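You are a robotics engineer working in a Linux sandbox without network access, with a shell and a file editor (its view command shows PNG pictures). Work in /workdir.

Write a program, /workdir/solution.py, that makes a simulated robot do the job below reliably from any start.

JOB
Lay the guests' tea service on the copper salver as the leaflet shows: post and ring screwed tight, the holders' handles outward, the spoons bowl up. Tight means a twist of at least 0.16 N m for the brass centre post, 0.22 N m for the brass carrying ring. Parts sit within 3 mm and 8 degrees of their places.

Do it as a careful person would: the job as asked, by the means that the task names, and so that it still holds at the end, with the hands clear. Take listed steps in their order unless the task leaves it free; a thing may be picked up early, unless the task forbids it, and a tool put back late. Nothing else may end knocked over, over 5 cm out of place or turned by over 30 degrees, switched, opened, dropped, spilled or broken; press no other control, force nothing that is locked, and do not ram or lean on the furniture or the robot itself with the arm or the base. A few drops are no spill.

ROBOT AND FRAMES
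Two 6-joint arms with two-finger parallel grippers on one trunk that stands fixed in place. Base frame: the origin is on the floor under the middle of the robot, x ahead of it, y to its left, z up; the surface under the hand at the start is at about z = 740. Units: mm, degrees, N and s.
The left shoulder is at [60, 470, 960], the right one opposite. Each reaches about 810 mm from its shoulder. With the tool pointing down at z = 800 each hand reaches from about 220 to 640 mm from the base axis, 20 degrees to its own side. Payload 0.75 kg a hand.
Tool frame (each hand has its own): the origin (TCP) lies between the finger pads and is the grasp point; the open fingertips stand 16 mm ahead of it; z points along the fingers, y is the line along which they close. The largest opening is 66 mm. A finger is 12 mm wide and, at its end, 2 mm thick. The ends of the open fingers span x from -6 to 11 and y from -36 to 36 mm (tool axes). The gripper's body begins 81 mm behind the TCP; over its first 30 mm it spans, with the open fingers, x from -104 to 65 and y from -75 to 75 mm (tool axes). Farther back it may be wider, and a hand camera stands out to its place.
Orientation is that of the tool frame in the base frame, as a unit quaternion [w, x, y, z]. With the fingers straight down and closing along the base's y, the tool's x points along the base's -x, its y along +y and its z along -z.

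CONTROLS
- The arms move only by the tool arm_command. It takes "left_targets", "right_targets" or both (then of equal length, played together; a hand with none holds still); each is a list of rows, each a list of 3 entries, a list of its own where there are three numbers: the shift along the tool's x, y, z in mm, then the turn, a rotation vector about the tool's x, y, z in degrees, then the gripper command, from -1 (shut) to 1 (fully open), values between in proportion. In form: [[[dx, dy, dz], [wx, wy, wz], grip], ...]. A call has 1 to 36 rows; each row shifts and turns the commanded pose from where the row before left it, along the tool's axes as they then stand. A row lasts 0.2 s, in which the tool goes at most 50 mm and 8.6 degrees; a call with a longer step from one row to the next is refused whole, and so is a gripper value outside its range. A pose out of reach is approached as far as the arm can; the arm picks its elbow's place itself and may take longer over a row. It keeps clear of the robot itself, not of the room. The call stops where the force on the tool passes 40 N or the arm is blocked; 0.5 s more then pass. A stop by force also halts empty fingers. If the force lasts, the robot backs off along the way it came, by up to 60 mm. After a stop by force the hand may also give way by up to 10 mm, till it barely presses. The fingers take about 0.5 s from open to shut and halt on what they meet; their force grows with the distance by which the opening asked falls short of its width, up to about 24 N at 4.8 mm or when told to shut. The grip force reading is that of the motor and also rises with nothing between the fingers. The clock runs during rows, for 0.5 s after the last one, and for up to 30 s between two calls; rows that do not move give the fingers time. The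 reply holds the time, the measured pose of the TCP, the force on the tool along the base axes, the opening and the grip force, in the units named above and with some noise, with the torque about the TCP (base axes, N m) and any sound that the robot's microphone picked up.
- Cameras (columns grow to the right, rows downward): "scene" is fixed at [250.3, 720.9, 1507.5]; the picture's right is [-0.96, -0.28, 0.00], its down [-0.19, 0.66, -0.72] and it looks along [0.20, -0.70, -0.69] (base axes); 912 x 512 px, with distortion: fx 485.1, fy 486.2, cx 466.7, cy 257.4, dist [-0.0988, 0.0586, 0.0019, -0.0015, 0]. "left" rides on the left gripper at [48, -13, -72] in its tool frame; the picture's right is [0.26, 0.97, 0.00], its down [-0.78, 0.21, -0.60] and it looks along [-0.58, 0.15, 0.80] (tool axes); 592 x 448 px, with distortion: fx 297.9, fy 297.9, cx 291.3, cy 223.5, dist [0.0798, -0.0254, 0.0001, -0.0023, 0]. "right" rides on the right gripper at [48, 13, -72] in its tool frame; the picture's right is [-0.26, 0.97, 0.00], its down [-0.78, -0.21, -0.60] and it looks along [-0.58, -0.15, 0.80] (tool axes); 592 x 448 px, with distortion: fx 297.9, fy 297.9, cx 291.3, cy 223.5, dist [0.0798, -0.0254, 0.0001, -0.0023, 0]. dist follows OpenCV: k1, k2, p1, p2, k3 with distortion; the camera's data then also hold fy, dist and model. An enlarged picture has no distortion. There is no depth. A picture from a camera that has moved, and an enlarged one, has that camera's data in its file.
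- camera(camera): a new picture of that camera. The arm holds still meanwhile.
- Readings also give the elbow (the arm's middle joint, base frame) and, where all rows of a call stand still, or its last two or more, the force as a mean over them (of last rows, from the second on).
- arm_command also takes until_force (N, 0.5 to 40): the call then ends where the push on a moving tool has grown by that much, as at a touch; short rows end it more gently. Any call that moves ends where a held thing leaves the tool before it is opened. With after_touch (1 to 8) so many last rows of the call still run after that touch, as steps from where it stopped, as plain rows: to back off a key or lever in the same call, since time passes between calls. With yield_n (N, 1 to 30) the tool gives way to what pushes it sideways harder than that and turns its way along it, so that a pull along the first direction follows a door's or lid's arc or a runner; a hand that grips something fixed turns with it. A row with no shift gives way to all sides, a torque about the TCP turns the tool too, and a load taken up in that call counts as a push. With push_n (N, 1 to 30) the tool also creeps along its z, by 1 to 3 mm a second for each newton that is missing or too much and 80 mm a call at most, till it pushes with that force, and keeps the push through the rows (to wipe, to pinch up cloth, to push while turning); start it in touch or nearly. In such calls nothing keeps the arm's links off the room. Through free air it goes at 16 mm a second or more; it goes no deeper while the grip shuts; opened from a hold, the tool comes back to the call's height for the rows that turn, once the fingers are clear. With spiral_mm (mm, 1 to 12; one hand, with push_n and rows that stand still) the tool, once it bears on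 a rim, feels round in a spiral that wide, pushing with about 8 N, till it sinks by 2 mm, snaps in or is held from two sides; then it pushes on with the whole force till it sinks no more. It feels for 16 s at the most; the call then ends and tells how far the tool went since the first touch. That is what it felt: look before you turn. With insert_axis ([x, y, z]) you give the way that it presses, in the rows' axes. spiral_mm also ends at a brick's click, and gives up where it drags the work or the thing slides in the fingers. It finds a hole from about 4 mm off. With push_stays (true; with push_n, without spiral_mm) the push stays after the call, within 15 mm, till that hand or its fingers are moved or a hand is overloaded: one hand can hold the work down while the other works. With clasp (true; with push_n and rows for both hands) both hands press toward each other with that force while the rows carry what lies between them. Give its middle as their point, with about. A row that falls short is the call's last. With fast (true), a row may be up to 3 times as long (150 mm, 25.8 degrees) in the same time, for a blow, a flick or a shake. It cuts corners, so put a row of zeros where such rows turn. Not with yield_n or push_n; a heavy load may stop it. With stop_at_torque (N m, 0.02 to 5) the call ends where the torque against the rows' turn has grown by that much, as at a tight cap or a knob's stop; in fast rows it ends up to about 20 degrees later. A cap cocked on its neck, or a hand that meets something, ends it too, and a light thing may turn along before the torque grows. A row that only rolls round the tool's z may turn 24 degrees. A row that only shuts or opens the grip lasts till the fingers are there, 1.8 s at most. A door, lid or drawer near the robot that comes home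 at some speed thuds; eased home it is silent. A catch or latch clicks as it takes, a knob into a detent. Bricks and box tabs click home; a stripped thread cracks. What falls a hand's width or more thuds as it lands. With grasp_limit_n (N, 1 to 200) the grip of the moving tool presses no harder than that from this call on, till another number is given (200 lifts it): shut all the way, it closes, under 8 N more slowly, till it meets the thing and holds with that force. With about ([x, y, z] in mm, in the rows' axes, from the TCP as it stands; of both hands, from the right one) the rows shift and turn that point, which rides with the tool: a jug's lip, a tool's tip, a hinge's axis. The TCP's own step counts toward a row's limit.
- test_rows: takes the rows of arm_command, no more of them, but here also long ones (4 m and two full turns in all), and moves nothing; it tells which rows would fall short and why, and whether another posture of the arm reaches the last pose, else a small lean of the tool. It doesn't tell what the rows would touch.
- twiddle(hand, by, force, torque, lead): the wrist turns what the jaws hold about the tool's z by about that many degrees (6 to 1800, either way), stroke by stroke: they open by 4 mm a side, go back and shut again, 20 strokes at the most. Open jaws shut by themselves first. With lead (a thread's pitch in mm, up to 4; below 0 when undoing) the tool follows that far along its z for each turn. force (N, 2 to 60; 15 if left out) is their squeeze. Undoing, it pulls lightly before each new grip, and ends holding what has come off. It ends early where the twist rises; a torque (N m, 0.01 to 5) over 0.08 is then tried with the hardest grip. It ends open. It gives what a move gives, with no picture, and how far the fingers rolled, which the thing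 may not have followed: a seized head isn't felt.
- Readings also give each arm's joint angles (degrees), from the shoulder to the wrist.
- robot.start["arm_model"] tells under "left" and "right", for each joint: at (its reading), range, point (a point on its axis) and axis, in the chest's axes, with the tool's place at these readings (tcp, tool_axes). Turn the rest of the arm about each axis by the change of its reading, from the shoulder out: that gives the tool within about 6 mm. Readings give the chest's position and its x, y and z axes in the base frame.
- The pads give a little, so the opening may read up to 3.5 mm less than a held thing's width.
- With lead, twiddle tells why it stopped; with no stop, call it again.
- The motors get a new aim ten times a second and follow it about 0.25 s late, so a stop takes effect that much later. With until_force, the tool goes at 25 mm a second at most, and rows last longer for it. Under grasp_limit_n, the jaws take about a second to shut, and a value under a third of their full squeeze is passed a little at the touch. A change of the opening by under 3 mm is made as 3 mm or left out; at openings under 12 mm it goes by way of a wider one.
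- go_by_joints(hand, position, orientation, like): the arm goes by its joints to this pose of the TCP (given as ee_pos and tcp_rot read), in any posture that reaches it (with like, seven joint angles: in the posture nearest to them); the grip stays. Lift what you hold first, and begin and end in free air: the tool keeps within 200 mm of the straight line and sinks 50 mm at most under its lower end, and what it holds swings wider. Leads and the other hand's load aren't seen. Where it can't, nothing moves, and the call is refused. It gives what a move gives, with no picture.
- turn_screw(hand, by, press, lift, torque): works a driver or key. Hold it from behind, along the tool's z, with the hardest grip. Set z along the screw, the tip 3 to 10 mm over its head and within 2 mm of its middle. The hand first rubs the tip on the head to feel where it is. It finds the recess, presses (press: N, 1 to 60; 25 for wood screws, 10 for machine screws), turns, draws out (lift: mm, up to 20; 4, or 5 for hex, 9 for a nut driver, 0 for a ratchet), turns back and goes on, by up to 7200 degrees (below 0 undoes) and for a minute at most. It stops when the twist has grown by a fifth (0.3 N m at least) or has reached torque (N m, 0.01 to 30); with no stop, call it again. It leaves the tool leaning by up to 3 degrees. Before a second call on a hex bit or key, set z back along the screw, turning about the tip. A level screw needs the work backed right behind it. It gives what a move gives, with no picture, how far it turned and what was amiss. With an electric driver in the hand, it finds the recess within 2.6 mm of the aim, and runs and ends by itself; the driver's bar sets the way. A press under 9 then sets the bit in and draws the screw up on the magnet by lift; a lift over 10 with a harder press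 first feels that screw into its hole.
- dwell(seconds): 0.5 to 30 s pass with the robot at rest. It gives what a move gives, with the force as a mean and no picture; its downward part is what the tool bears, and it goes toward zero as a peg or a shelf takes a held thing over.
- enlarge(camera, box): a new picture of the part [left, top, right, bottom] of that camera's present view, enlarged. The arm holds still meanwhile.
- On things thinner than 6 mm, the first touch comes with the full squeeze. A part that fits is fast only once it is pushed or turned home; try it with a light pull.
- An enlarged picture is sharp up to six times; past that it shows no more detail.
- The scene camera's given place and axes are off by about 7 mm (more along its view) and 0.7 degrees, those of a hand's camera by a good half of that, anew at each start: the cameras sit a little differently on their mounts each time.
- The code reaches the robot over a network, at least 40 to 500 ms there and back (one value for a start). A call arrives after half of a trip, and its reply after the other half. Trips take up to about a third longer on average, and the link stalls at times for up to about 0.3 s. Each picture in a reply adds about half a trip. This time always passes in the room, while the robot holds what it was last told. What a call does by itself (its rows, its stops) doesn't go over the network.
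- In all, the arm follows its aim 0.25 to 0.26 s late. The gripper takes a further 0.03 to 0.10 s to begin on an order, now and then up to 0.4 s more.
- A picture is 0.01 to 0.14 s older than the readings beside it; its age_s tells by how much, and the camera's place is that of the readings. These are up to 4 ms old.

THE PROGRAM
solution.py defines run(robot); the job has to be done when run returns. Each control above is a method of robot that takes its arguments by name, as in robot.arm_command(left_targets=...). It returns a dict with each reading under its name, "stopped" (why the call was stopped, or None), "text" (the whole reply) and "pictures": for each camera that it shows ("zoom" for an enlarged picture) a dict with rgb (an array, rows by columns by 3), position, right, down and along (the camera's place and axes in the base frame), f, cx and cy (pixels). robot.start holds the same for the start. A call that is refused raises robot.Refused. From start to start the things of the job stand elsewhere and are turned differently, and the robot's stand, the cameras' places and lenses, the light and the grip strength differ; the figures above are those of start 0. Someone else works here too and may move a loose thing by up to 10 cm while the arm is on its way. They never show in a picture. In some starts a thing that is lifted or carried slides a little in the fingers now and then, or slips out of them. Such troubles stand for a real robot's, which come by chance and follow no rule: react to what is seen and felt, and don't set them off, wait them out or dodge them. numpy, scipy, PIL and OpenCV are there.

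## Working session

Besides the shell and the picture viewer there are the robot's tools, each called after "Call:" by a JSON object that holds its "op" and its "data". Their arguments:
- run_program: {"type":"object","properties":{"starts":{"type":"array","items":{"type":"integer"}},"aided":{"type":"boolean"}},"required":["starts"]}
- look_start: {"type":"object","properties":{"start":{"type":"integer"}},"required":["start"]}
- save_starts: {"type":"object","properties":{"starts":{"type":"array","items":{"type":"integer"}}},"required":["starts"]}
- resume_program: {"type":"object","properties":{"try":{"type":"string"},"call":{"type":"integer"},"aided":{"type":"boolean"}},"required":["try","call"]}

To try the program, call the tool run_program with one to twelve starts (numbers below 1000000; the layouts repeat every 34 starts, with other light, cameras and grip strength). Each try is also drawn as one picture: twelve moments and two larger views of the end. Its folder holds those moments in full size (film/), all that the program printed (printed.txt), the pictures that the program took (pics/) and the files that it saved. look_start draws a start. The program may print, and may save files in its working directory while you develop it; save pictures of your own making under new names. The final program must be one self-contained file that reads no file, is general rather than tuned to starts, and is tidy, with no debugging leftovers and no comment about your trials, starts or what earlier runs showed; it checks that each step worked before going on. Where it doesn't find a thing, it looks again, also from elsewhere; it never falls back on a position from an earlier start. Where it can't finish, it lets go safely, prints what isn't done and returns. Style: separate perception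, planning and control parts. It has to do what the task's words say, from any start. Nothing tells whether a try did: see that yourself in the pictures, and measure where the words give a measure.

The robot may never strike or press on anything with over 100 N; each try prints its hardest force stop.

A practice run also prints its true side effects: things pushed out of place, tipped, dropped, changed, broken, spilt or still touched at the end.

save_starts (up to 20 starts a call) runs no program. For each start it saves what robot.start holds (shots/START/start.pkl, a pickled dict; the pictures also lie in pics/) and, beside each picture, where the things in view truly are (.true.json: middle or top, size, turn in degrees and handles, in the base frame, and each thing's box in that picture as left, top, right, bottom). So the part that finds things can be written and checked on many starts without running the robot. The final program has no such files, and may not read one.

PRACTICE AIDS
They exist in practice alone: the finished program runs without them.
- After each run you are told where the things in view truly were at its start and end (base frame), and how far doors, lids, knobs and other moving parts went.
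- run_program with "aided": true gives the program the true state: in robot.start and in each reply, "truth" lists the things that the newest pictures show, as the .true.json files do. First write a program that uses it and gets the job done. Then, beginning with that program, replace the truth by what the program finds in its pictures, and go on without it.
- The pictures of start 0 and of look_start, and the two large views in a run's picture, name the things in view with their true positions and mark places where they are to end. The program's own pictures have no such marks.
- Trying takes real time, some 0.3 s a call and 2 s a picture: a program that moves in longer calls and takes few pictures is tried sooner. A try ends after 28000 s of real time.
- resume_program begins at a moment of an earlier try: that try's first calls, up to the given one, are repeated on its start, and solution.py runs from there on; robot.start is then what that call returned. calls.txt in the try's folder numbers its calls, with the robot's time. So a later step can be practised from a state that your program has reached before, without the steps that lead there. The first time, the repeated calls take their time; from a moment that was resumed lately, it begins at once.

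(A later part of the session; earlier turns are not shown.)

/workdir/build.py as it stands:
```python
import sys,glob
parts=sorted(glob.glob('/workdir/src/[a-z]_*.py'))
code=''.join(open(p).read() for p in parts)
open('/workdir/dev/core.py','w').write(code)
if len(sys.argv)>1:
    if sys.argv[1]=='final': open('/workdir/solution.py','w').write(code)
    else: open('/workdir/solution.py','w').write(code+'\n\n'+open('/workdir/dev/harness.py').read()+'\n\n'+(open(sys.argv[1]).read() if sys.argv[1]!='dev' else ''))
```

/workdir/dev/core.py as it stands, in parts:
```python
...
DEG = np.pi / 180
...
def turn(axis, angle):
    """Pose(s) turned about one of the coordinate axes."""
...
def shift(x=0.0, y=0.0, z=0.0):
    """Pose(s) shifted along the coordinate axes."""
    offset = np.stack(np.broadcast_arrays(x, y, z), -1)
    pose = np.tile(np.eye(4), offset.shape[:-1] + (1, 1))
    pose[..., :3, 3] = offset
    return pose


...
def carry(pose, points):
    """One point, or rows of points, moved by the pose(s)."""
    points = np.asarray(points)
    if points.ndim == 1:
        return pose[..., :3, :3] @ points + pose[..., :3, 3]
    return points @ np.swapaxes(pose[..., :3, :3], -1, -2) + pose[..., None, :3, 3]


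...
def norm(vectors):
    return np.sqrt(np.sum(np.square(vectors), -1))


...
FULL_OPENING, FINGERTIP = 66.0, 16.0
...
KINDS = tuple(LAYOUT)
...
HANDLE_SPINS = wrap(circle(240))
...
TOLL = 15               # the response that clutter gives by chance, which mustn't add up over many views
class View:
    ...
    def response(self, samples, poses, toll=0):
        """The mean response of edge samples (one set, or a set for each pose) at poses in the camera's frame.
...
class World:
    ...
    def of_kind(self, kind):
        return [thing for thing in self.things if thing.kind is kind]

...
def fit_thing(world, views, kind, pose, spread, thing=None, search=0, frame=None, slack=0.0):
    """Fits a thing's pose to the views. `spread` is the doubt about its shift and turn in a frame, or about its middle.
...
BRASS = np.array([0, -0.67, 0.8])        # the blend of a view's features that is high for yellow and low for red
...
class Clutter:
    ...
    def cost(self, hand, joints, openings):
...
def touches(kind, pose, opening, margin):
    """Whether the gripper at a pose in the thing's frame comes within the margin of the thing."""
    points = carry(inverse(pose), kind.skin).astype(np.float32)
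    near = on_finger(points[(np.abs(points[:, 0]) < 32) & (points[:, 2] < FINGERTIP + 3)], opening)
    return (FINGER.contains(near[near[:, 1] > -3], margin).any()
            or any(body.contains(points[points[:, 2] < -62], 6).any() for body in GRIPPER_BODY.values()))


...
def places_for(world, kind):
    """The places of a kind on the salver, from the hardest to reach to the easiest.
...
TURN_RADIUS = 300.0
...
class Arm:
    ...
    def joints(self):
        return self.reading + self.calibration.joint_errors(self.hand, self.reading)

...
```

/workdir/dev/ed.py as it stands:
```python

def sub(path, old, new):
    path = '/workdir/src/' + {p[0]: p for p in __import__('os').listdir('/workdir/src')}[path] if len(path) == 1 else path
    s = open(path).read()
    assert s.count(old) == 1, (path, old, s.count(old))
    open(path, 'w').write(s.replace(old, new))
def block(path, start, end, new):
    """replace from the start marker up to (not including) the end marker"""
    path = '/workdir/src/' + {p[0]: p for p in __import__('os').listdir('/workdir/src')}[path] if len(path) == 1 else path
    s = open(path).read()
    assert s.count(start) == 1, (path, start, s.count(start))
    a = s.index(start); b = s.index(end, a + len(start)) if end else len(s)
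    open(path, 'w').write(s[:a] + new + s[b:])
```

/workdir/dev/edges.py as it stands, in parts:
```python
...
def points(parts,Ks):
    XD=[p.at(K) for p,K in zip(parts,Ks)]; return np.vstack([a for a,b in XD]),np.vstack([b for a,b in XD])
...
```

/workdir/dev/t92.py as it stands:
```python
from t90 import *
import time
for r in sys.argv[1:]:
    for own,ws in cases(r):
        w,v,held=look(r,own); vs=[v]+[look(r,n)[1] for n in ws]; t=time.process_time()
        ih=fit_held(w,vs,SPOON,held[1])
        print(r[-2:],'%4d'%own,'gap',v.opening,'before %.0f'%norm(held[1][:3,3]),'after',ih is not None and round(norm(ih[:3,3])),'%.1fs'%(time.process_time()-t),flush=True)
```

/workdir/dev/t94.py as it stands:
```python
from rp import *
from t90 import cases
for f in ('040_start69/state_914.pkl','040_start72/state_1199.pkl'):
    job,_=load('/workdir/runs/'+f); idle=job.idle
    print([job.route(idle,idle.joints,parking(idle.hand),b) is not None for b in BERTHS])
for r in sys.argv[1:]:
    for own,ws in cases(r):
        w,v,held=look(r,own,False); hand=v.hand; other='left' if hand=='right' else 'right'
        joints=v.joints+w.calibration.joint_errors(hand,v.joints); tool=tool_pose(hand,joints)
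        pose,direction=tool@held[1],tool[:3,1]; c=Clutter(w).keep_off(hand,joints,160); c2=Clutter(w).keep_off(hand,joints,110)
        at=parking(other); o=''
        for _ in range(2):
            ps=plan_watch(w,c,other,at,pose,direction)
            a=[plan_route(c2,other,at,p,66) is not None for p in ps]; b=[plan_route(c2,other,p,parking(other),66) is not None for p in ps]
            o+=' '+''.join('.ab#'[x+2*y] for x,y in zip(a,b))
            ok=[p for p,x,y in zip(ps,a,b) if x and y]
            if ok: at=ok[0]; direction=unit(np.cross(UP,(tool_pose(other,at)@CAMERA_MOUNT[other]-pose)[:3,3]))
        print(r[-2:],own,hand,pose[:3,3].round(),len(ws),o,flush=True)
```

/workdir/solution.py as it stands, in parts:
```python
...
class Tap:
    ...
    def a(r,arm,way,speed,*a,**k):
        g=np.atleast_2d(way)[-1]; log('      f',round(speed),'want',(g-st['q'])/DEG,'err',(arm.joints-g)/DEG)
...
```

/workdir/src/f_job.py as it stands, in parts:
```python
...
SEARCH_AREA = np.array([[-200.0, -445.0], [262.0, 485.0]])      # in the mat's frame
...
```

```bash
cd /workdir && python3 build.py final && python3 - <<'EOF'
import ast,re,collections
s=open('solution.py').read(); t=ast.parse(s)
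uses=collections.Counter()
for n in ast.walk(t):
    if isinstance(n,ast.Name) and isinstance(n.ctx,ast.Load): uses[n.id]+=1
    if isinstance(n,ast.Attribute) and isinstance(n.ctx,ast.Load): uses[n.attr]+=1
defs=set()
for n in ast.walk(t):
    if isinstance(n,(ast.FunctionDef,ast.ClassDef)): defs.add(n.name)
    if isinstance(n,ast.Name) and isinstance(n.ctx,ast.Store): defs.add(n.id)
    if isinstance(n,ast.Attribute) and isinstance(n.ctx,ast.Store): defs.add(n.attr)
print('unused',sorted(d for d in defs if not uses[d] and not d.startswith('__')))
for n in ast.walk(t):
    if isinstance(n,ast.FunctionDef):
        names={m.id for m in ast.walk(n) if isinstance(m,ast.Name)}
        un=[a.arg for a in n.args.args if a.arg not in names and a.arg!='self']
        if un: print('unused arg',n.name,un)
print('lines',s.count('\n'),'longest',max(map(len,s.split('\n'))), sum(len(l)>130 for l in s.split('\n')))
EOF
grep -nEi "open\(|truth|trial|start [0-9]|debug|todo|run [0-9]|earlier run|pickle|sleep|print\(" solution.py; sed -n 1,260p src/c_perception.py
```

```text
unused ['_', 'run']
lines 2636 longest 137 14
721:    trials = mean + np.vstack([np.zeros(len(mean)), RANDOM.normal(size=(count, len(mean))) @ spread.T])
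722:    best = trials[np.argsort(-np.concatenate([score(part) for part in np.array_split(trials, count // 5000 + 1)]))[:16]]
724:        trials = best[:, None] + scale * RANDOM.normal(size=(len(best), 40, len(mean))) @ spread.T
725:        trials[:, 0] = best
726:        scores = score(trials.reshape(-1, len(mean))).reshape(len(best), -1)
727:        best = trials[np.arange(len(best)), scores.argmax(1)]
2618:                print(f"Setback: {mishap}.")
2628:                print(f"Setback: {mishap}.")
2636:    print("Not done: " + ", ".join(f"{count} x {name}" for name, count in undone.items()) if undone else "The service is laid.")


# ======================================================================================================================
# Perception
# ======================================================================================================================

RANDOM = np.random.default_rng(0)
DIRECTIONS = 8          # edge directions that the response maps tell apart
TEMPLATE_SIZE = 64
TOLL = 15               # the response that clutter gives by chance, which mustn't add up over many views


class View:
    """One undistorted picture of a hand's camera. `mount` and `camera` are filled in by the calibration.

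    `beside` tells of the other hand, where that is in the picture: its name, its tool's pose and its opening.
    """

    def __init__(self, hand, picture, joints, opening):
        self.hand, self.joints, self.opening = hand, joints, opening
        self.focal, self.centre = float(picture["f"]), np.array([picture["cx"], picture["cy"]], np.float32)
        self.size = np.array(picture["rgb"].shape[1::-1])
        image = cv2.GaussianBlur(picture["rgb"].astype(np.float32), (0, 0), 0.6)
        red, green, blue = cv2.split(image)
        total = red + green + blue + 40
        self.features = cv2.merge([np.sqrt(total / 3 - 5) * 0.094, (blue - red) / total * 1.5, (green - red) / total * 2.5])
        self.mount = self.camera = self.maps = self.salver_due = self.beside = None

    @property
    def tool(self):
        return self.camera @ inverse(self.mount)

    def project(self, points):
        return self.focal * points[..., :2] / np.maximum(points[..., 2:], 1) + self.centre

    def sees(self, points):
        """Whether points of the camera's frame are in the picture and not behind a finger or the other hand."""
        pixels = self.project(points)
        seen = (points[:, 2] > 20) & np.all((pixels > 5) & (pixels < self.size - 6), 1)
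        seen[seen] = ~fingers_hide(carry(self.mount, points[seen]), self.mount[:3, 3], self.opening, 0.9)
        if self.beside:
            hand, tool, opening = self.beside
            back = inverse(tool) @ self.camera
            behind, eye = carry(back, points[seen]), back[:3, 3]
            seen[seen] = ~(fingers_hide(behind, eye, opening, 2) | GRIPPER_BODY[hand].hides(behind, eye, 4))
        return seen

    def visible_edges(self, shape, pose, others=(), pixels_apart=4.0):
        """The edge samples in view of a shape at a pose in the camera's frame, behind others (shape, pose)."""
        eye = inverse(pose)[:3, 3]
        return self.shown(shape.edges(eye, pixels_apart * norm(eye - shape.centre) / self.focal), pose, others)

    def shown(self, samples, pose, others):
        samples = samples[self.sees(carry(pose, samples[:, :3]))]
        for other, other_pose in others:
            back = inverse(other_pose)
            samples = samples[~other.hides(carry(back @ pose, samples[:, :3]), back[:3, 3])]
        return samples

    def nearest_edges(self, pixels, along, spread):
        """For each pixel, how far across its direction the most likely edge lies, and how clear that edge is."""
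        across = np.column_stack([along[:, 1], -along[:, 0]])
        reach = np.ceil(2.5 * spread) + 2
        offsets = np.arange(-reach, reach + 0.1, 0.5)
        taps = (pixels[:, None, None] + offsets[:, None, None] * across[:, None, None]
                + np.array([-1.5, 0, 1.5])[:, None] * along[:, None, None]).reshape(len(pixels), -1, 2)
        profile = cv2.remap(self.features, taps.astype(np.float32), None, cv2.INTER_LINEAR,
                            borderMode=cv2.BORDER_REPLICATE).reshape(len(pixels), -1, 3, 3).mean(2)
        slope, offsets = norm(profile[:, 2:] - profile[:, :-2]), offsets[2:-2]
        before, here, after = slope[:, :-2], slope[:, 1:-1], slope[:, 2:]
        merit = ((here >= after) & (here > before)) * here / (here + 0.06) * np.exp(-0.5 * (offsets / spread) ** 2)
        best = np.arange(len(pixels)), merit.argmax(1)
        before, here, after = before[best], here[best], after[best]
        distance = offsets[best[1]] + 0.25 * (before - after) / np.minimum(before - 2 * here + after, -1e-9)
        found = merit[best] > 0
        return np.where(found, distance, 0), found * here ** 2 / (here ** 2 + 0.04 ** 2)

    def misfit(self, samples, pose, spread):
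        """Each sample's distance to its edge in the picture, the edge's clarity and the distance's rate of change."""
        points, tangents = carry(pose, samples[:, :3]), samples[:, 3:6] @ pose[:3, :3].T
        slant = points[:, :2] / points[:, 2:]
        along = unit(tangents[:, :2] - slant * tangents[:, 2:])
        distance, clarity = self.nearest_edges(self.project(points), along, spread)
        rate = np.column_stack([along[:, 1], -along[:, 0], along[:, 0] * slant[:, 1] - along[:, 1] * slant[:, 0]])
        rate = (rate * self.focal / points[:, 2:]) @ pose[:3, :3]
        return distance, clarity, np.hstack([rate, np.cross(samples[:, :3], rate)])

    def response_maps(self):
        """For each direction, by how many per cent an edge near each pixel beats chance; zero on the fingers."""
        if self.maps is None:
            gx, gy = (cv2.Sobel(self.features, cv2.CV_32F, dx, 1 - dx) / 8 for dx in (1, 0))
            xx, yy, xy = (cv2.GaussianBlur(product.sum(2), (0, 0), 0.9) for product in (gx * gx, gy * gy, gx * gy))
            power, angle = np.hypot(xx - yy, 2 * xy), np.arctan2(2 * xy, xx - yy)
            strength = power / (power + 0.015 ** 2) * power / (xx + yy + 1e-9)
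            maps = np.array([cv2.GaussianBlur(cv2.dilate(strength * np.maximum(-np.cos(angle - double), 0) ** 2,
                                                         np.ones((3, 3))), (0, 0), 1.3) for double in circle(DIRECTIONS)])
            maps -= 0.15 + 0.6 * cv2.blur(maps.mean(0), (15, 15))
            columns, rows = np.meshgrid(*(np.linspace(0, size - 1, size // 6) for size in self.size))
            rays = np.column_stack([(np.column_stack([columns.ravel(), rows.ravel()]) - self.centre) / self.focal,
                                    np.ones(rows.size)])
            clear = self.sees(300 * rays).reshape(rows.shape) if self.mount is not None else np.ones(rows.shape)
            self.maps = (100 * maps * (cv2.resize(clear.astype(np.float32), tuple(self.size.tolist())) > 0.9)).astype(np.int8)
            self.maps[:, [0, -1]] = self.maps[:, :, [0, -1]] = 0
        return self.maps

    def discount(self, shape, pose):
        """Takes the edges of a known shape at a pose out of the response maps."""
        pose, known = inverse(self.camera) @ pose, np.zeros(self.size[::-1], np.uint8)
        if self.sees(carry(pose, shape.rims[::9, :3])).any():
            columns, rows = self.project(carry(pose, self.visible_edges(shape, pose, (), 1.5)[:, :3])).round().astype(int).T
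            known[rows, columns] = 1
            known = cv2.dilate(known, np.ones((5, 5), np.uint8)) > 0
            self.response_maps()[:, known] = np.minimum(self.response_maps()[:, known], TOLL)

    def response(self, samples, poses, toll=0):
        """The mean response of edge samples (one set, or a set for each pose) at poses in the camera's frame.

        Each sample that is in view pays a `toll`.
        """
        samples, poses = samples.astype(np.float32, copy=False), poses.astype(np.float32)
        points = poses[:, :3, :3] @ np.swapaxes(samples[..., :3], -1, -2) + poses[:, :3, 3:]
        tangents = poses[:, :3, :3] @ np.swapaxes(samples[..., 3:6], -1, -2)
        depth = np.maximum(points[:, 2], 1)
        x, y = points[:, 0] / depth, points[:, 1] / depth
        angle = np.arctan2(tangents[:, 1] - y * tangents[:, 2], tangents[:, 0] - x * tangents[:, 2])
        width, height = self.size.tolist()
        index = ((angle * (DIRECTIONS / np.pi) + (DIRECTIONS + 0.5)).astype(np.int32) % DIRECTIONS * height
                 + np.clip(y * self.focal + (self.centre[1] + 0.5), 0, height - 1).astype(np.int32)) * width
        index += np.clip(x * self.focal + (self.centre[0] + 0.5), 0, width - 1).astype(np.int32)
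        responses = self.response_maps().ravel()[index]
        return np.sum((responses - np.int8(toll) * (responses != 0)) * samples[..., 6], 1) / (100 * samples[..., 6].sum(-1))


def fit(edges_at, poses_of, start, mean, information, spreads):
    """Gauss-Newton on the distances between modelled and pictured edges, with a normal prior on the parameters.

    poses_of(parameters) lists poses in a camera's frame; edges_at(poses) lists the view and the edge samples of each.
    Returns the parameters, their information matrix, and the matches: for each pose, the weights of the matched and of
    the visible samples, and the sum of their responses.
    """
    state, nudges = start.copy(), np.vstack([np.zeros(len(start)), 1e-5 * np.eye(len(start))])
    for spread in spreads:
        terms = edges_at(poses_of(state))
        for _ in range(2):
            total, pull, matches = information.copy(), information @ (mean - state), []
            for (view, samples), poses in zip(terms, poses_of(state + nudges)):
                if len(samples) < 4:
                    matches.append((0.0, 0.0, 0.0))
                    continue
                distance, clarity, rate = view.misfit(samples, poses[0], spread)
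                weight = samples[:, 6] * clarity / (1 + (distance / (0.8 * spread)) ** 2) ** 2
                weight *= min(1, 130 / (weight.sum() + 1e-9)) / spread ** 2
                rate = rate @ to_step(inverse(poses[0]) @ poses[1:]).T / 1e-5
                total += rate.T @ (rate * weight[:, None])
                pull += rate.T @ (weight * distance)
                response = view.response(samples, poses[:1])[0] if spread == 1 else 0
                matches.append((samples[:, 6] @ (clarity * (np.abs(distance) < 1)), *samples[:, 6].sum() * np.array([1, response])))
            state = state + np.linalg.solve(total, pull)
    return state, total, np.array(matches)


NO_MATCHES = np.zeros((1, 3))


def support(matches):
    """The share of the visible edge samples that lie on edges of the pictures; low where few are visible."""
    matched, visible, _ = np.reshape(matches, (-1, 3)).sum(0)
    return matched / (visible + 4)


def presence(matches):
    """How surely a fitted thing is there: about 1 if it is, even in a blurred picture, and under 0.5 by chance."""
    matched, visible, responded = np.reshape(matches, (-1, 3)).sum(0)
    return (matched + responded) / (visible + 12)


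def explore(score, mean, spread, count, keep):
    """A random search about the mean, which then narrows; returns the best few parameter sets."""
    trials = mean + np.vstack([np.zeros(len(mean)), RANDOM.normal(size=(count, len(mean))) @ spread.T])
    best = trials[np.argsort(-np.concatenate([score(part) for part in np.array_split(trials, count // 5000 + 1)]))[:16]]
    for scale in (0.3, 0.15, 0.07, 0.03):
        trials = best[:, None] + scale * RANDOM.normal(size=(len(best), 40, len(mean))) @ spread.T
        trials[:, 0] = best
        scores = score(trials.reshape(-1, len(mean))).reshape(len(best), -1)
        best = trials[np.arange(len(best)), scores.argmax(1)]
    return best[np.argsort(-scores.max(1))[:keep]]


def carry_samples(pose, samples, weight):
    return np.column_stack([carry(pose, samples[:, :3]), samples[:, 3:6] @ pose[:3, :3].T, weight * samples[:, 6]])


def thinned(samples, count):
    return samples[np.linspace(0, len(samples) - 1, count).astype(int)]


class Calibration:
    """A Kalman filter over both arms' joint offsets, give and camera mounts, and the places of mat and salver."""

    ARM = {"left": 0, "right": 16}
    ARM_SPREAD = np.r_[np.array([1.5, 1, 1.5, 3, 1.5, 3.5]) * DEG, np.array([0.15, 0.3, 0.7, 0.7]) * DEG,
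                       4, 4, 4, np.full(3, 0.5 * DEG)]
    VIEW_SPREAD = np.r_[0.7, 0.7, 0.7, np.full(3, 0.13 * DEG)]      # what is left unexplained in a single view
    RIDER_WEIGHT = 0.4          # of the edges of a thing on the salver, whose place there is less sure

    def __init__(self):
        self.state = np.r_[np.zeros(32), 460, 120, 0, 0, 0, 0]
        self.covariance = np.diag(np.r_[self.ARM_SPREAD, self.ARM_SPREAD, 70, 80, 3 * DEG, 0.5, 0.5, 0.3 * DEG] ** 2)

    def joint_errors(self, hand, joints, state=None):
        """By how much the true joint angles exceed the readings."""
        own = (self.state if state is None else state)[..., self.ARM[hand]:]
        errors = own[..., :6] + 0 * joints
        errors[..., 1:5] += own[..., 6:10] * weight_torques(hand, joints)[..., 1:5]
        return errors

    def mount(self, hand, state=None):
        return CAMERA_MOUNT[hand] @ to_pose((self.state if state is None else state)[..., self.ARM[hand]:][..., 10:16])

    def mat(self, state=None):
        state = self.state if state is None else state
        return shift(state[..., 32], state[..., 33], MAT_Z) @ turn(Z, state[..., 34])

    def salver(self, state=None):
        state = self.state if state is None else state
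        return self.mat(state) @ shift(state[..., 35], state[..., 36]) @ turn(Z, state[..., 37])

    def camera(self, view, state):
        tool = tool_pose(view.hand, view.joints + self.joint_errors(view.hand, view.joints, state))
        return tool @ self.mount(view.hand, state) @ to_pose(state[..., 38:])

    def doubts(self, pushed=0.0, shaken=None):
        """The spreads to add to the state's, followed by those of a single view.

        They are wider where the salver may have been `pushed` so far, or where the arm of a `shaken` hand is mistrusted.
        """
        spreads = np.r_[np.zeros(35), pushed, pushed, min(pushed / 150, 9 * DEG), self.VIEW_SPREAD * (2 if shaken else 1)]
        if shaken:
            spreads[self.ARM[shaken]:][:10] = 0.2 * self.ARM_SPREAD[:10]
        return spreads

    def loosen_salver(self, distance):
        self.covariance = self.covariance + np.diag(self.doubts(distance)[:38] ** 2)

    def loosen_mat(self, distance):
        self.covariance[32:35, 32:35] += np.diag([distance, distance, distance / 400]) ** 2

    def push_salver(self, motion):
        self.state[35:37] += (motion @ self.mat()[:3, :3])[:2]
        self.loosen_salver(norm(motion) / 4)

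    def fit_mount(self, view):
        """Finds where the camera sits on the hand, from the outline of the open, empty fingers."""
        outline = thinned(fingers_shape(view.opening).rims[:, [0, 1, 2, 3, 4, 5, 13]], 130)

        def poses_of(state):
            return [inverse(self.mount(view.hand, state))]

        start, = explore(lambda states: view.response(outline, poses_of(states)[0]), self.state,
                         1.2 * np.linalg.cholesky(self.covariance), 4000, 1)
```

```bash
cd /workdir && sed -i 's/\btrials\b/draws/g' src/c_perception.py && awk 'length>130 {print FILENAME":"FNR": "$0}' src/*.py
```

```text
src/b_models.py:190:     caught = (points[:, 2] < FINGERTIP) & (points[:, 0] > low) & (points[:, 0] < high) & (np.abs(points[:, 1]) < opening / 2 + face)
src/b_models.py:259:     return np.vstack([np.column_stack([carry(pose, bar[:, :3]), carry(pose, bar[:, 3:6]), weights / weights.sum(), np.full(len(bar), i)])
src/c_perception.py:157:                 matches.append((samples[:, 6] @ (clarity * (np.abs(distance) < 1)), *samples[:, 6].sum() * np.array([1, response])))
src/c_perception.py:492:             total[part] += view.response(table[:, ::stride][index], back @ poses[part], TOLL) * np.minimum(1, 300 / norm(ahead[part]))
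src/c_perception.py:557:     merits = np.min([(bar @ BRASS + 0.05) / 0.05, *(((bar - sides) @ BRASS + 0.03) / 0.04), *((norm(bar - sides) - 0.08) / 0.15)], 0)
src/c_perception.py:572:     return fit_thing(world, views, kind, pose @ turn(Z, HANDLE_SPINS[scores.argmax()]), (*spread[:5], 2 * DEG), thing, slack=slack)
src/c_perception.py:766:         expected, *slipped = (fit_thing(world, views, kind, guess, looseness * spread, search=search, frame=tool) for guess in guesses)
src/d_planning.py:189:             if width < site.width + site.slack + 0.5 and not any(touches(kind, pose @ shift(z=-gap), opening, 1.5) for gap in (0, 25)):
src/d_planning.py:216:                 cost[fine] += (0.4 if share_back or rise else 1) * clutter.cost(hand, joints[fine], grasps.opening[index[1]][fine])
src/d_planning.py:426:         rise = max(0, height - carry(tool, np.vstack([[0, opening / 2, FINGERTIP], [0, -opening / 2, FINGERTIP], load]))[:, 2].min())
src/e_control.py:129:         travel = np.r_[0, np.cumsum(np.max([shifts, TURN_RADIUS * turns, lifts * np.where(lifting < speed, speed / lifting, 0)], 0))]
src/f_job.py:66:         missing = [kind for kind in KINDS if len(self.world.of_kind(kind)) + bool(self.held and self.held.kind is kind) < kind.count]
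src/f_job.py:164:         stages += [(*SEARCH_AREA, looks, least, bool(spots) or looks > 3) for looks, least in ((1.4, 0.85), (2.6, 0.78), (3.8, 0.7))]
src/f_job.py:525:         return [(kind, place.name) for kind in KINDS for place in places_for(self.world, kind) if (kind, place.name) not in sitting]
```

```bash
cd /workdir && sed -n 260,499p src/c_perception.py
```

```text
                         1.2 * np.linalg.cholesky(self.covariance), 4000, 1)
        state, information, matches = fit(lambda poses: [(view, outline)], poses_of, start, self.state,
                                          np.linalg.inv(self.covariance), (3, 2, 1, 1))
        view.maps = None
        if support(matches) > 0.6:
            self.state, self.covariance = state, np.linalg.inv(information)
        return support(matches) > 0.6

    def locate(self, view, things, held=None):
        """Finds the view's camera from the mat, the salver and what sits on it, and learns from it.

        Returns whether they were seen. Where the fit is poor, the arm is mistrusted, and then the salver's place.
        """
        view.mount, view.camera = self.mount(view.hand), self.camera(view, np.r_[self.state, np.zeros(6)])

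        def poses_of(state):
            back = inverse(self.camera(view, state))
            return [back @ self.salver(state), back @ self.mat(state)]

        def edges_at(poses):
            bodies = [(SALVER, poses[0])] + [(thing.kind.shape, poses[0] @ inverse(self.salver()) @ thing.pose)
                                             for thing in things if thing.place is not None]
            riding = len(bodies)
            bodies += [(thing.kind.shape, poses[1] @ inverse(self.mat()) @ thing.pose) for thing in things if thing.place is None]
            bodies += [(held[0].shape, inverse(view.mount) @ held[1])] if held else []
            samples = [carry_samples(inverse(poses[0]) @ pose, view.visible_edges(shape, pose, bodies[:i] + bodies[i + 1:], 7),
                                     self.RIDER_WEIGHT if i else 1) for i, (shape, pose) in enumerate(bodies[:riding])]
            return [(view, np.vstack(samples)), (view, view.visible_edges(MAT, poses[1], bodies, 7))]

        state, information, matches = self.fit_view(view, poses_of, edges_at, self.doubts())
        view.salver_due = matches[0, 1]
        if support(matches) < 0.68 and matches[:, 1].sum() > 80:
            other = self.fit_view(view, poses_of, edges_at, self.doubts(shaken=view.hand))
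            if support(other[2]) > support(matches) + 0.03:
                state, information, matches = other
        for pushed, gain in ((8, 0.04), (25, 0.08), (55, 0.08)):
            if view.salver_due > 60 and support(matches[0]) < 0.5:
                other = self.fit_view(view, poses_of, edges_at, self.doubts(pushed))
                if (support(other[2][0]) > support(matches[0]) + gain and presence(other[2][0]) > 0.7 + gain
                        and other[2][0, 0] > 12 * pushed ** 0.5):
                    state, information, matches = other
        if presence(matches) < 0.6 or matches[:, 0].sum() < 10 or matches[0, 1] > 60 and presence(matches[0]) < 0.66:
            return False
        self.state, self.covariance = state[:38], np.linalg.inv(information)[:38, :38]
        view.mount, view.camera = self.mount(view.hand), self.camera(view, state)
        return True

    def fit_view(self, view, poses_of, edges_at, doubts):
        """Fits the state to a view, with a search first where the doubt calls for one. Returns what `fit` does."""
        mean, covariance = np.r_[self.state, np.zeros(6)], np.pad(self.covariance, (0, 6)) + np.diag(doubts ** 2)
        spread, expected = np.linalg.cholesky(covariance), [samples for _, samples in edges_at(poses_of(mean))]
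        salver_doubt, doubt = (norm(view.project(carry(guesses @ inverse(pose), 200 * UP)).std(0)) for guesses, pose
                               in zip(poses_of(mean + RANDOM.normal(size=(60, 44)) @ spread.T), poses_of(mean)))
        widest, starts, spreads = max(doubt, salver_doubt * (len(expected[0]) > 20)), [mean], (3, 1.7, 1)
        if widest > 4.5:
            outlines = [thinned(samples if len(samples) > 20 and doubt < 25 else shape.edges(inverse(pose)[:3, 3], 4), 70)
                        for samples, shape, pose in zip(expected, (SALVER, MAT), poses_of(mean))]
            starts += list(explore(lambda states: sum(map(view.response, outlines, poses_of(states))), mean, 1.2 * spread,
                                   int(np.clip(10 * widest ** 2, 2000, 40000)), 2))
            spreads = (4, 3, 2, 1.4, 1)
        state, information, matches = max((fit(edges_at, poses_of, start, mean, np.linalg.inv(covariance), spreads)
                                           for start in starts), key=lambda result: result[2][:, 0].sum() * support(result[2]))
        matches[:, ::2] *= doubt < 6 or matches[:, 0].sum() > 100
        return state, information, matches


class Thing:
    """A part that has been found. `place` numbers where on the salver it sits, once it does."""

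    def __init__(self, kind, pose):
        self.kind, self.pose, self.place, self.tight = kind, pose, None, False

    @property
    def middle(self):
        return carry(self.pose, self.kind.shape.centre)

    @property
    def socketed(self):
        """Whether it is a spoon that stands in a tube or a stand."""
        return self.kind is SPOON and tilt_of(self.pose) < 20 * DEG


class World:
    """What is known of the table, and the views that show it as it now is. A thing in a hand isn't among its things."""

    def __init__(self):
        self.calibration, self.things, self.views = Calibration(), [], []

    def locate(self, view, held=None):
        """Finds the view's camera. What was measured against the mat or the salver follows their better estimates."""
        mat, salver = self.calibration.mat(), self.calibration.salver()
        seen = self.calibration.locate(view, self.things, held)
        with_mat, with_salver = self.calibration.mat() @ inverse(mat), self.calibration.salver() @ inverse(salver)
        for thing in self.things:
            thing.pose = (with_mat if thing.place is None else with_salver) @ thing.pose
        for earlier in self.views:
            earlier.camera = with_mat @ earlier.camera
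        return seen

    def on_salver(self, thing):
        return norm(thing.middle[:2] - self.calibration.salver()[:2, 3]) < SALVER_RADIUS

    def push_salver(self, motion):
        """Takes note that the salver has been slid, with all that is on it."""
        for thing in list(filter(self.on_salver, self.things)):
            thing.pose = shift(*motion) @ thing.pose
        self.calibration.push_salver(motion)
        self.views.clear()

    def of_kind(self, kind):
        return [thing for thing in self.things if thing.kind is kind]

    def others(self, thing):
        return [other for other in self.things if other is not thing]

    def missing(self):
        return [kind for kind in KINDS if len(self.of_kind(kind)) < kind.count]

    def at_place(self, kind, place):
        return next((thing for thing in self.of_kind(kind) if thing.place == place), None)

    def movable(self):
        """The things that aren't screwed down, or clamped by the ring."""
        clamped = any(ring.tight for ring in self.of_kind(RING))
        return [thing for thing in self.things if not (thing.tight or clamped and thing.kind is DISH)]

    def cover_of(self, thing):
        """The topmost glass or lid that is stacked on a thing, or None."""
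        above = [other for other in self.others(thing) if other.kind in (GLASS, LID)
                 and norm(other.pose[:2, 3] - thing.pose[:2, 3]) < 12 and other.pose[2, 3] > thing.pose[2, 3] + 5]
        return max(above, key=lambda other: other.pose[2, 3], default=None)

    def sockets(self):
        """The poses of the salver's tubes and of the stands."""
        return np.vstack([self.calibration.salver() @ TUBES, self.calibration.mat() @ STANDS])

    def empty_sockets(self):
        return [pose for pose in self.sockets()
                if all(norm(thing.pose[:2, 3] - pose[:2, 3]) > 12 for thing in self.things if thing.socketed)]

    def place_of(self, thing, slack=1.0):
        """The number of the place on the salver that the thing's pose fits, or None; `slack` scales the tolerances.

        A thing on the stud, on the pin or in a tube is guided by that, so it only has to be about there.
        """
        kind = thing.kind
        slack *= 1 if kind in (HOLDER, GLASS, LID) else 2.2
        waist, rise = (20 if kind is SPOON else kind.height / 2) * UP, THREAD_DEPTH * (kind in TIGHT and not thing.tight)
        for place, pose in enumerate(self.calibration.salver() @ LAYOUT[kind]):
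            local = inverse(pose) @ thing.pose
            x, y, z = carry(local, waist) - waist
            askew = np.hypot(tilt_of(local) / 6.5, yaw_of(local) * (kind is HOLDER) / 5.5) / DEG
            if max(np.hypot(x, y) / 2.2, -z / 6, (z - rise) / 3.2, askew) < slack:
                return place
        return None

    def beyond_mat(self, points):
        """How far points lie outside the mat along its x and y; negative inside."""
        local = carry(inverse(self.calibration.mat()), points)[..., :2]
        return np.maximum(MAT_EXTENT[0] - local, local - MAT_EXTENT[1])

    def level(self, points):
        """The height of the table, the mat or the salver's floor under the points."""
        on_salver = norm(points[..., :2] - self.calibration.salver()[:2, 3]) < SALVER_RADIUS
        return np.where(self.beyond_mat(points).max(-1) < 0, MAT_Z + SALVER_FLOOR * on_salver, TABLE_Z)

    def bodies(self, without=None):
        """The shapes and poses of all that is known, but for one thing."""
        return ([(other.kind.shape, other.pose) for other in self.others(without)]
                + [(SALVER, self.calibration.salver()), (MAT, self.calibration.mat())])

    def occluders(self, view, thing=None):
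        return [(shape, inverse(view.camera) @ pose) for shape, pose in self.bodies(thing)]


def fit_thing(world, views, kind, pose, spread, thing=None, search=0, frame=None, slack=0.0):
    """Fits a thing's pose to the views. `spread` is the doubt about its shift and turn in a frame, or about its middle.

    With `search`, so many random poses are tried first; with `slack`, each camera may be that far off to the sides.
    A spoon's hollow may face either way. Returns the pose and the matches.
    """
    frame = shift(*carry(pose, kind.shape.centre)) if frame is None else frame
    backs, others = [inverse(view.camera) for view in views], [world.occluders(view, thing) for view in views]

    def poses_of(state, guess):
        moved = frame @ to_pose(state[..., :6]) @ (inverse(frame) @ guess)
        return [shift(*state[..., 6 + 2 * i:8 + 2 * i].T) @ back @ moved for i, back in enumerate(backs)]

    def edges_at(poses):
        return [(view, view.visible_edges(kind.shape, seen, hiding)) for view, seen, hiding in zip(views, poses, others)]

    spread = np.r_[spread, np.full(2 * len(views) * bool(slack), slack)]
    zero, fits = np.zeros(len(spread)), []
    for guess in (pose, pose @ turn(Z, np.pi))[:1 + (kind is SPOON)]:
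        starts, poses = [zero], functools.partial(poses_of, guess=guess)
        if search:
            outlines = [thinned(kind.shape.edges(inverse(seen)[:3, 3], 2), TEMPLATE_SIZE) for seen in poses(zero)]
            starts += list(explore(lambda states: sum(map(View.response, views, outlines, poses(states))), zero,
                                   np.diag(spread), search, 2))
        for start in starts:
            state, _, matches = fit(edges_at, poses, start, zero, np.diag(spread ** -2), (3, 2, 1.3, 1))
            fits.append((support(matches) - 0.004 * np.sum((state / spread) ** 2),
                         frame @ to_pose(state[:6]) @ inverse(frame) @ guess, matches))
    return max(fits, key=lambda result: result[0])[1:]


def templates(kind, eyes):
    """Sets of edge samples of the kind for viewpoints in its own frame, from a table by direction."""
    towards = unit(eyes - kind.shape.centre)
    keys = (np.round(np.arccos(np.clip(towards[:, 2], -1, 1)) / (10 * DEG)).astype(int) * 24
            + np.round(np.arctan2(towards[:, 1], towards[:, 0]) / (15 * DEG)).astype(int) % 24)
    present, index = np.unique(keys, return_inverse=True)
    for key in set(present.tolist()) - set(kind.templates):
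        eye = carry(turn(Z, key % 24 * 15 * DEG) @ turn(Y, key // 24 * 10 * DEG), 300 * UP) + kind.shape.centre
        samples = kind.shape.edges(eye, EDGE_SPACING)
        share = np.cumsum(samples[:, 6]) / samples[:, 6].sum()
        kind.templates[key] = samples[np.searchsorted(share, (np.arange(TEMPLATE_SIZE) + 0.5) / TEMPLATE_SIZE)]
        kind.templates[key][:, 6] = 1
    return np.array([kind.templates[key] for key in present.tolist()], np.float32), index


def evidence(views, kind, poses, stride=1):
    """How well the views bear out the kind at each of the poses, from every stride-th sample of its templates."""
    total, middles = np.zeros(len(poses)), carry(poses, kind.shape.centre)
    for view in views:
        back = inverse(view.camera)
        ahead = carry(back, middles)
        pixels = view.project(ahead)
        chosen = np.flatnonzero((ahead[:, 2] > 40) & (norm(ahead) < 480) & np.all((pixels > 0) & (pixels < view.size), 1))
        for part in np.array_split(chosen, len(chosen) // 8000 + 1) if len(chosen) else ():
            eyes = np.einsum("nji,nj->ni", poses[part, :3, :3], view.camera[:3, 3] - poses[part, :3, 3])
            table, index = templates(kind, eyes)
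            total[part] += view.response(table[:, ::stride][index], back @ poses[part], TOLL) * np.minimum(1, 300 / norm(ahead[part]))
    return total


def rest_turns(kind, lean):
    """The orientations in which a thing of the kind may rest with that lean."""
    if lean % 180 == 0:
        return turn(Z, circle(12)[:6] if kind.period == np.pi else np.zeros(1)) @ turn(X, lean * DEG)
```

```bash
cd /workdir/dev && cat > _e.py <<'EOF'
from ed import *
sub('b', '''    caught = (points[:, 2] < FINGERTIP) & (points[:, 0] > low) & (points[:, 0] < high) & (np.abs(points[:, 1]) < opening / 2 + face)
    one, other = (np.max(side * points[caught, 1] - face[caught], initial=-opening) for side in (1, -1))
''', '''    x, y, z = points.T
    caught = (z < FINGERTIP) & (x > low) & (x < high) & (np.abs(y) < opening / 2 + face)
    one, other = (np.max(side * y[caught] - face[caught], initial=-opening) for side in (1, -1))
''')
sub('b', '''    return np.vstack([np.column_stack([carry(pose, bar[:, :3]), carry(pose, bar[:, 3:6]), weights / weights.sum(), np.full(len(bar), i)])
                      for i, pose in enumerate(turn(Z, spins))])
''', '''    return np.vstack([np.column_stack([carry(pose, bar[:, :3]), carry(pose, bar[:, 3:6]), weights / weights.sum(),
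                                       np.full(len(bar), i)]) for i, pose in enumerate(turn(Z, spins))])
''')
sub('c', '''                matches.append((samples[:, 6] @ (clarity * (np.abs(distance) < 1)), *samples[:, 6].sum() * np.array([1, response])))
''', '''                visible = samples[:, 6].sum()
                matches.append((samples[:, 6] @ (clarity * (np.abs(distance) < 1)), visible, visible * response))
''')
sub('c', '''            total[part] += view.response(table[:, ::stride][index], back @ poses[part], TOLL) * np.minimum(1, 300 / norm(ahead[part]))
''', '''            nearness = np.minimum(1, 300 / norm(ahead[part]))
            total[part] += view.response(table[:, ::stride][index], back @ poses[part], TOLL) * nearness
''')
sub('c', '''    merits = np.min([(bar @ BRASS + 0.05) / 0.05, *(((bar - sides) @ BRASS + 0.03) / 0.04), *((norm(bar - sides) - 0.08) / 0.15)], 0)
''', '''    contrasts = bar - sides
    merits = np.min([(bar @ BRASS + 0.05) / 0.05, *((contrasts @ BRASS + 0.03) / 0.04), *((norm(contrasts) - 0.08) / 0.15)], 0)
''')
sub('c', '''    return fit_thing(world, views, kind, pose @ turn(Z, HANDLE_SPINS[scores.argmax()]), (*spread[:5], 2 * DEG), thing, slack=slack)
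''', '''    turned = pose @ turn(Z, HANDLE_SPINS[scores.argmax()])
    return fit_thing(world, views, kind, turned, (*spread[:5], 2 * DEG), thing, slack=slack)
''')
sub('c', '''        expected, *slipped = (fit_thing(world, views, kind, guess, looseness * spread, search=search, frame=tool) for guess in guesses)
''', '''        expected, *slipped = (fit_thing(world, views, kind, guess, looseness * spread, search=search, frame=tool)
                              for guess in guesses)
''')
sub('d', '''            if width < site.width + site.slack + 0.5 and not any(touches(kind, pose @ shift(z=-gap), opening, 1.5) for gap in (0, 25)):
''', '''            if (width < site.width + site.slack + 0.5
                    and not any(touches(kind, pose @ shift(z=-gap), opening, 1.5) for gap in (0, 25))):
''')
sub('d', '''                cost[fine] += (0.4 if share_back or rise else 1) * clutter.cost(hand, joints[fine], grasps.opening[index[1]][fine])
''', '''                weight = 0.4 if share_back or rise else 1
                cost[fine] += weight * clutter.cost(hand, joints[fine], grasps.opening[index[1]][fine])
''')
sub('d', '''        rise = max(0, height - carry(tool, np.vstack([[0, opening / 2, FINGERTIP], [0, -opening / 2, FINGERTIP], load]))[:, 2].min())
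''', '''        tips = np.vstack([[0, opening / 2, FINGERTIP], [0, -opening / 2, FINGERTIP], load])
        rise = max(0, height - carry(tool, tips)[:, 2].min())
''')
sub('e', '''        travel = np.r_[0, np.cumsum(np.max([shifts, TURN_RADIUS * turns, lifts * np.where(lifting < speed, speed / lifting, 0)], 0))]
''', '''        lengths = np.max([shifts, TURN_RADIUS * turns, lifts * np.where(lifting < speed, speed / lifting, 0)], 0)
        travel = np.r_[0, np.cumsum(lengths)]
''')
sub('f', '''        missing = [kind for kind in KINDS if len(self.world.of_kind(kind)) + bool(self.held and self.held.kind is kind) < kind.count]
''', '''        held = self.held and self.held.kind
        missing = [kind for kind in KINDS if len(self.world.of_kind(kind)) + (kind is held) < kind.count]
''')
sub('f', '''        stages += [(*SEARCH_AREA, looks, least, bool(spots) or looks > 3) for looks, least in ((1.4, 0.85), (2.6, 0.78), (3.8, 0.7))]
''', '''        stages += [(*SEARCH_AREA, looks, least, bool(spots) or looks > 3)
                   for looks, least in ((1.4, 0.85), (2.6, 0.78), (3.8, 0.7))]
''')
sub('f', '''        return [(kind, place.name) for kind in KINDS for place in places_for(self.world, kind) if (kind, place.name) not in sitting]
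''', '''        steps = [(kind, place.name) for kind in KINDS for place in places_for(self.world, kind)]
        return [step for step in steps if step not in sitting]
''')
EOF
python3 _e.py && cd .. && python3 build.py && awk 'length>130' src/*.py | wc -l && cd dev && python3 t92.py 039_start67 | head -3 && python3 t94.py | head -3 && cat t85.py | head -30
```

```text
0
67  851 gap 3.7 before 97 after 98 1.0s
67  859 gap 3.7 before 98 after 98 0.9s
67  872 gap 3.7 before 98 after 99 0.8s
[False, True, True]
[False, False, True]
# re-measure all logged sights with the current code
from rp import *
import re
for r in sys.argv[1:]:
    L=open(rundir(r)+'/out.txt').read().split('\n')
    for i,l in enumerate(L):
        m=re.match(r'\[(\d+) .*(refine|seated) (holder|lid|glass|dish|post) \[([^\]]*)\] t(\S+) y(\S+)',l)
        if not m or not ('locate' in L[i-1] and 'True' in L[i-1]): continue
        if not (1.0<float(m.group(5))<60 or 'SETBACK' in L[i+1]+L[i+2]): continue
        n=int(m.group(1)); kind={k.name:k for k in KINDS}[m.group(3)]
        w,v,held=look(r,n); at=np.array(m.group(4).split(),float)
        if not w.of_kind(kind): continue
        t=min(w.of_kind(kind),key=lambda t:norm(t.pose[:3,3]-at))
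        if norm(t.pose[:3,3]-at)>15: continue
        b=t.pose; mt=measure(w,[v],t)
        print(r[-2:],n,m.group(2),kind.name,'before t%.1f y%.0f'%(tilt_of(b)/DEG,yaw_of(b)/DEG),'| was t',m.group(5),'y',m.group(6),'| now',pstr(t.pose),round(support(mt),2),'place',w.place_of(t), 'SB' if 'SETBACK' in L[i+1]+L[i+2] else '',flush=True)Traceback (most recent call last):
  File "/workdir/dev/t92.py", line 7, in <module>
    print(r[-2:],'%4d'%own,'gap',v.opening,'before %.0f'%norm(held[1][:3,3]),'after',ih is not None and round(norm(ih[:3,3])),'%.1fs'%(time.process_time()-t),flush=True)
    ~~~~~^^^^^^^^^^^^^^^^^^^^^^^^^^^^^^^^^^^^^^^^^^^^^^^^^^^^^^^^^^^^^^^^^^^^^^^^^^^^^^^^^^^^^^^^^^^^^^^^^^^^^^^^^^^^^^^^^^^^^^^^^^^^^^^^^^^^^^^^^^^^^^^^^^^^^^^^^^^^^^^^
BrokenPipeError: [Errno 32] Broken pipe
Exception ignored on flushing sys.stdout:
BrokenPipeError: [Errno 32] Broken pipe
```

```bash
cd /workdir/dev && timeout 100 python3 t85.py 041_start77 | tail -4; cd .. && cp -r src src_042 && python3 build.py dev
```

```text
77 227 refine dish before t23.0 y4 | was t 22.7 y 6 | now [328.6 -73.3 749.7] t22.7 y5 0.87 place None 
77 230 refine dish before t22.7 y6 | was t 22.6 y 10 | now [328.4 -73.3 749.6] t22.7 y7 0.86 place None 
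77 563 seated holder before t0.1 y-89 | was t 0.3 y -83 | now [470.3  49.4 755.3] t0.3 y-83 0.71 place None SB
```

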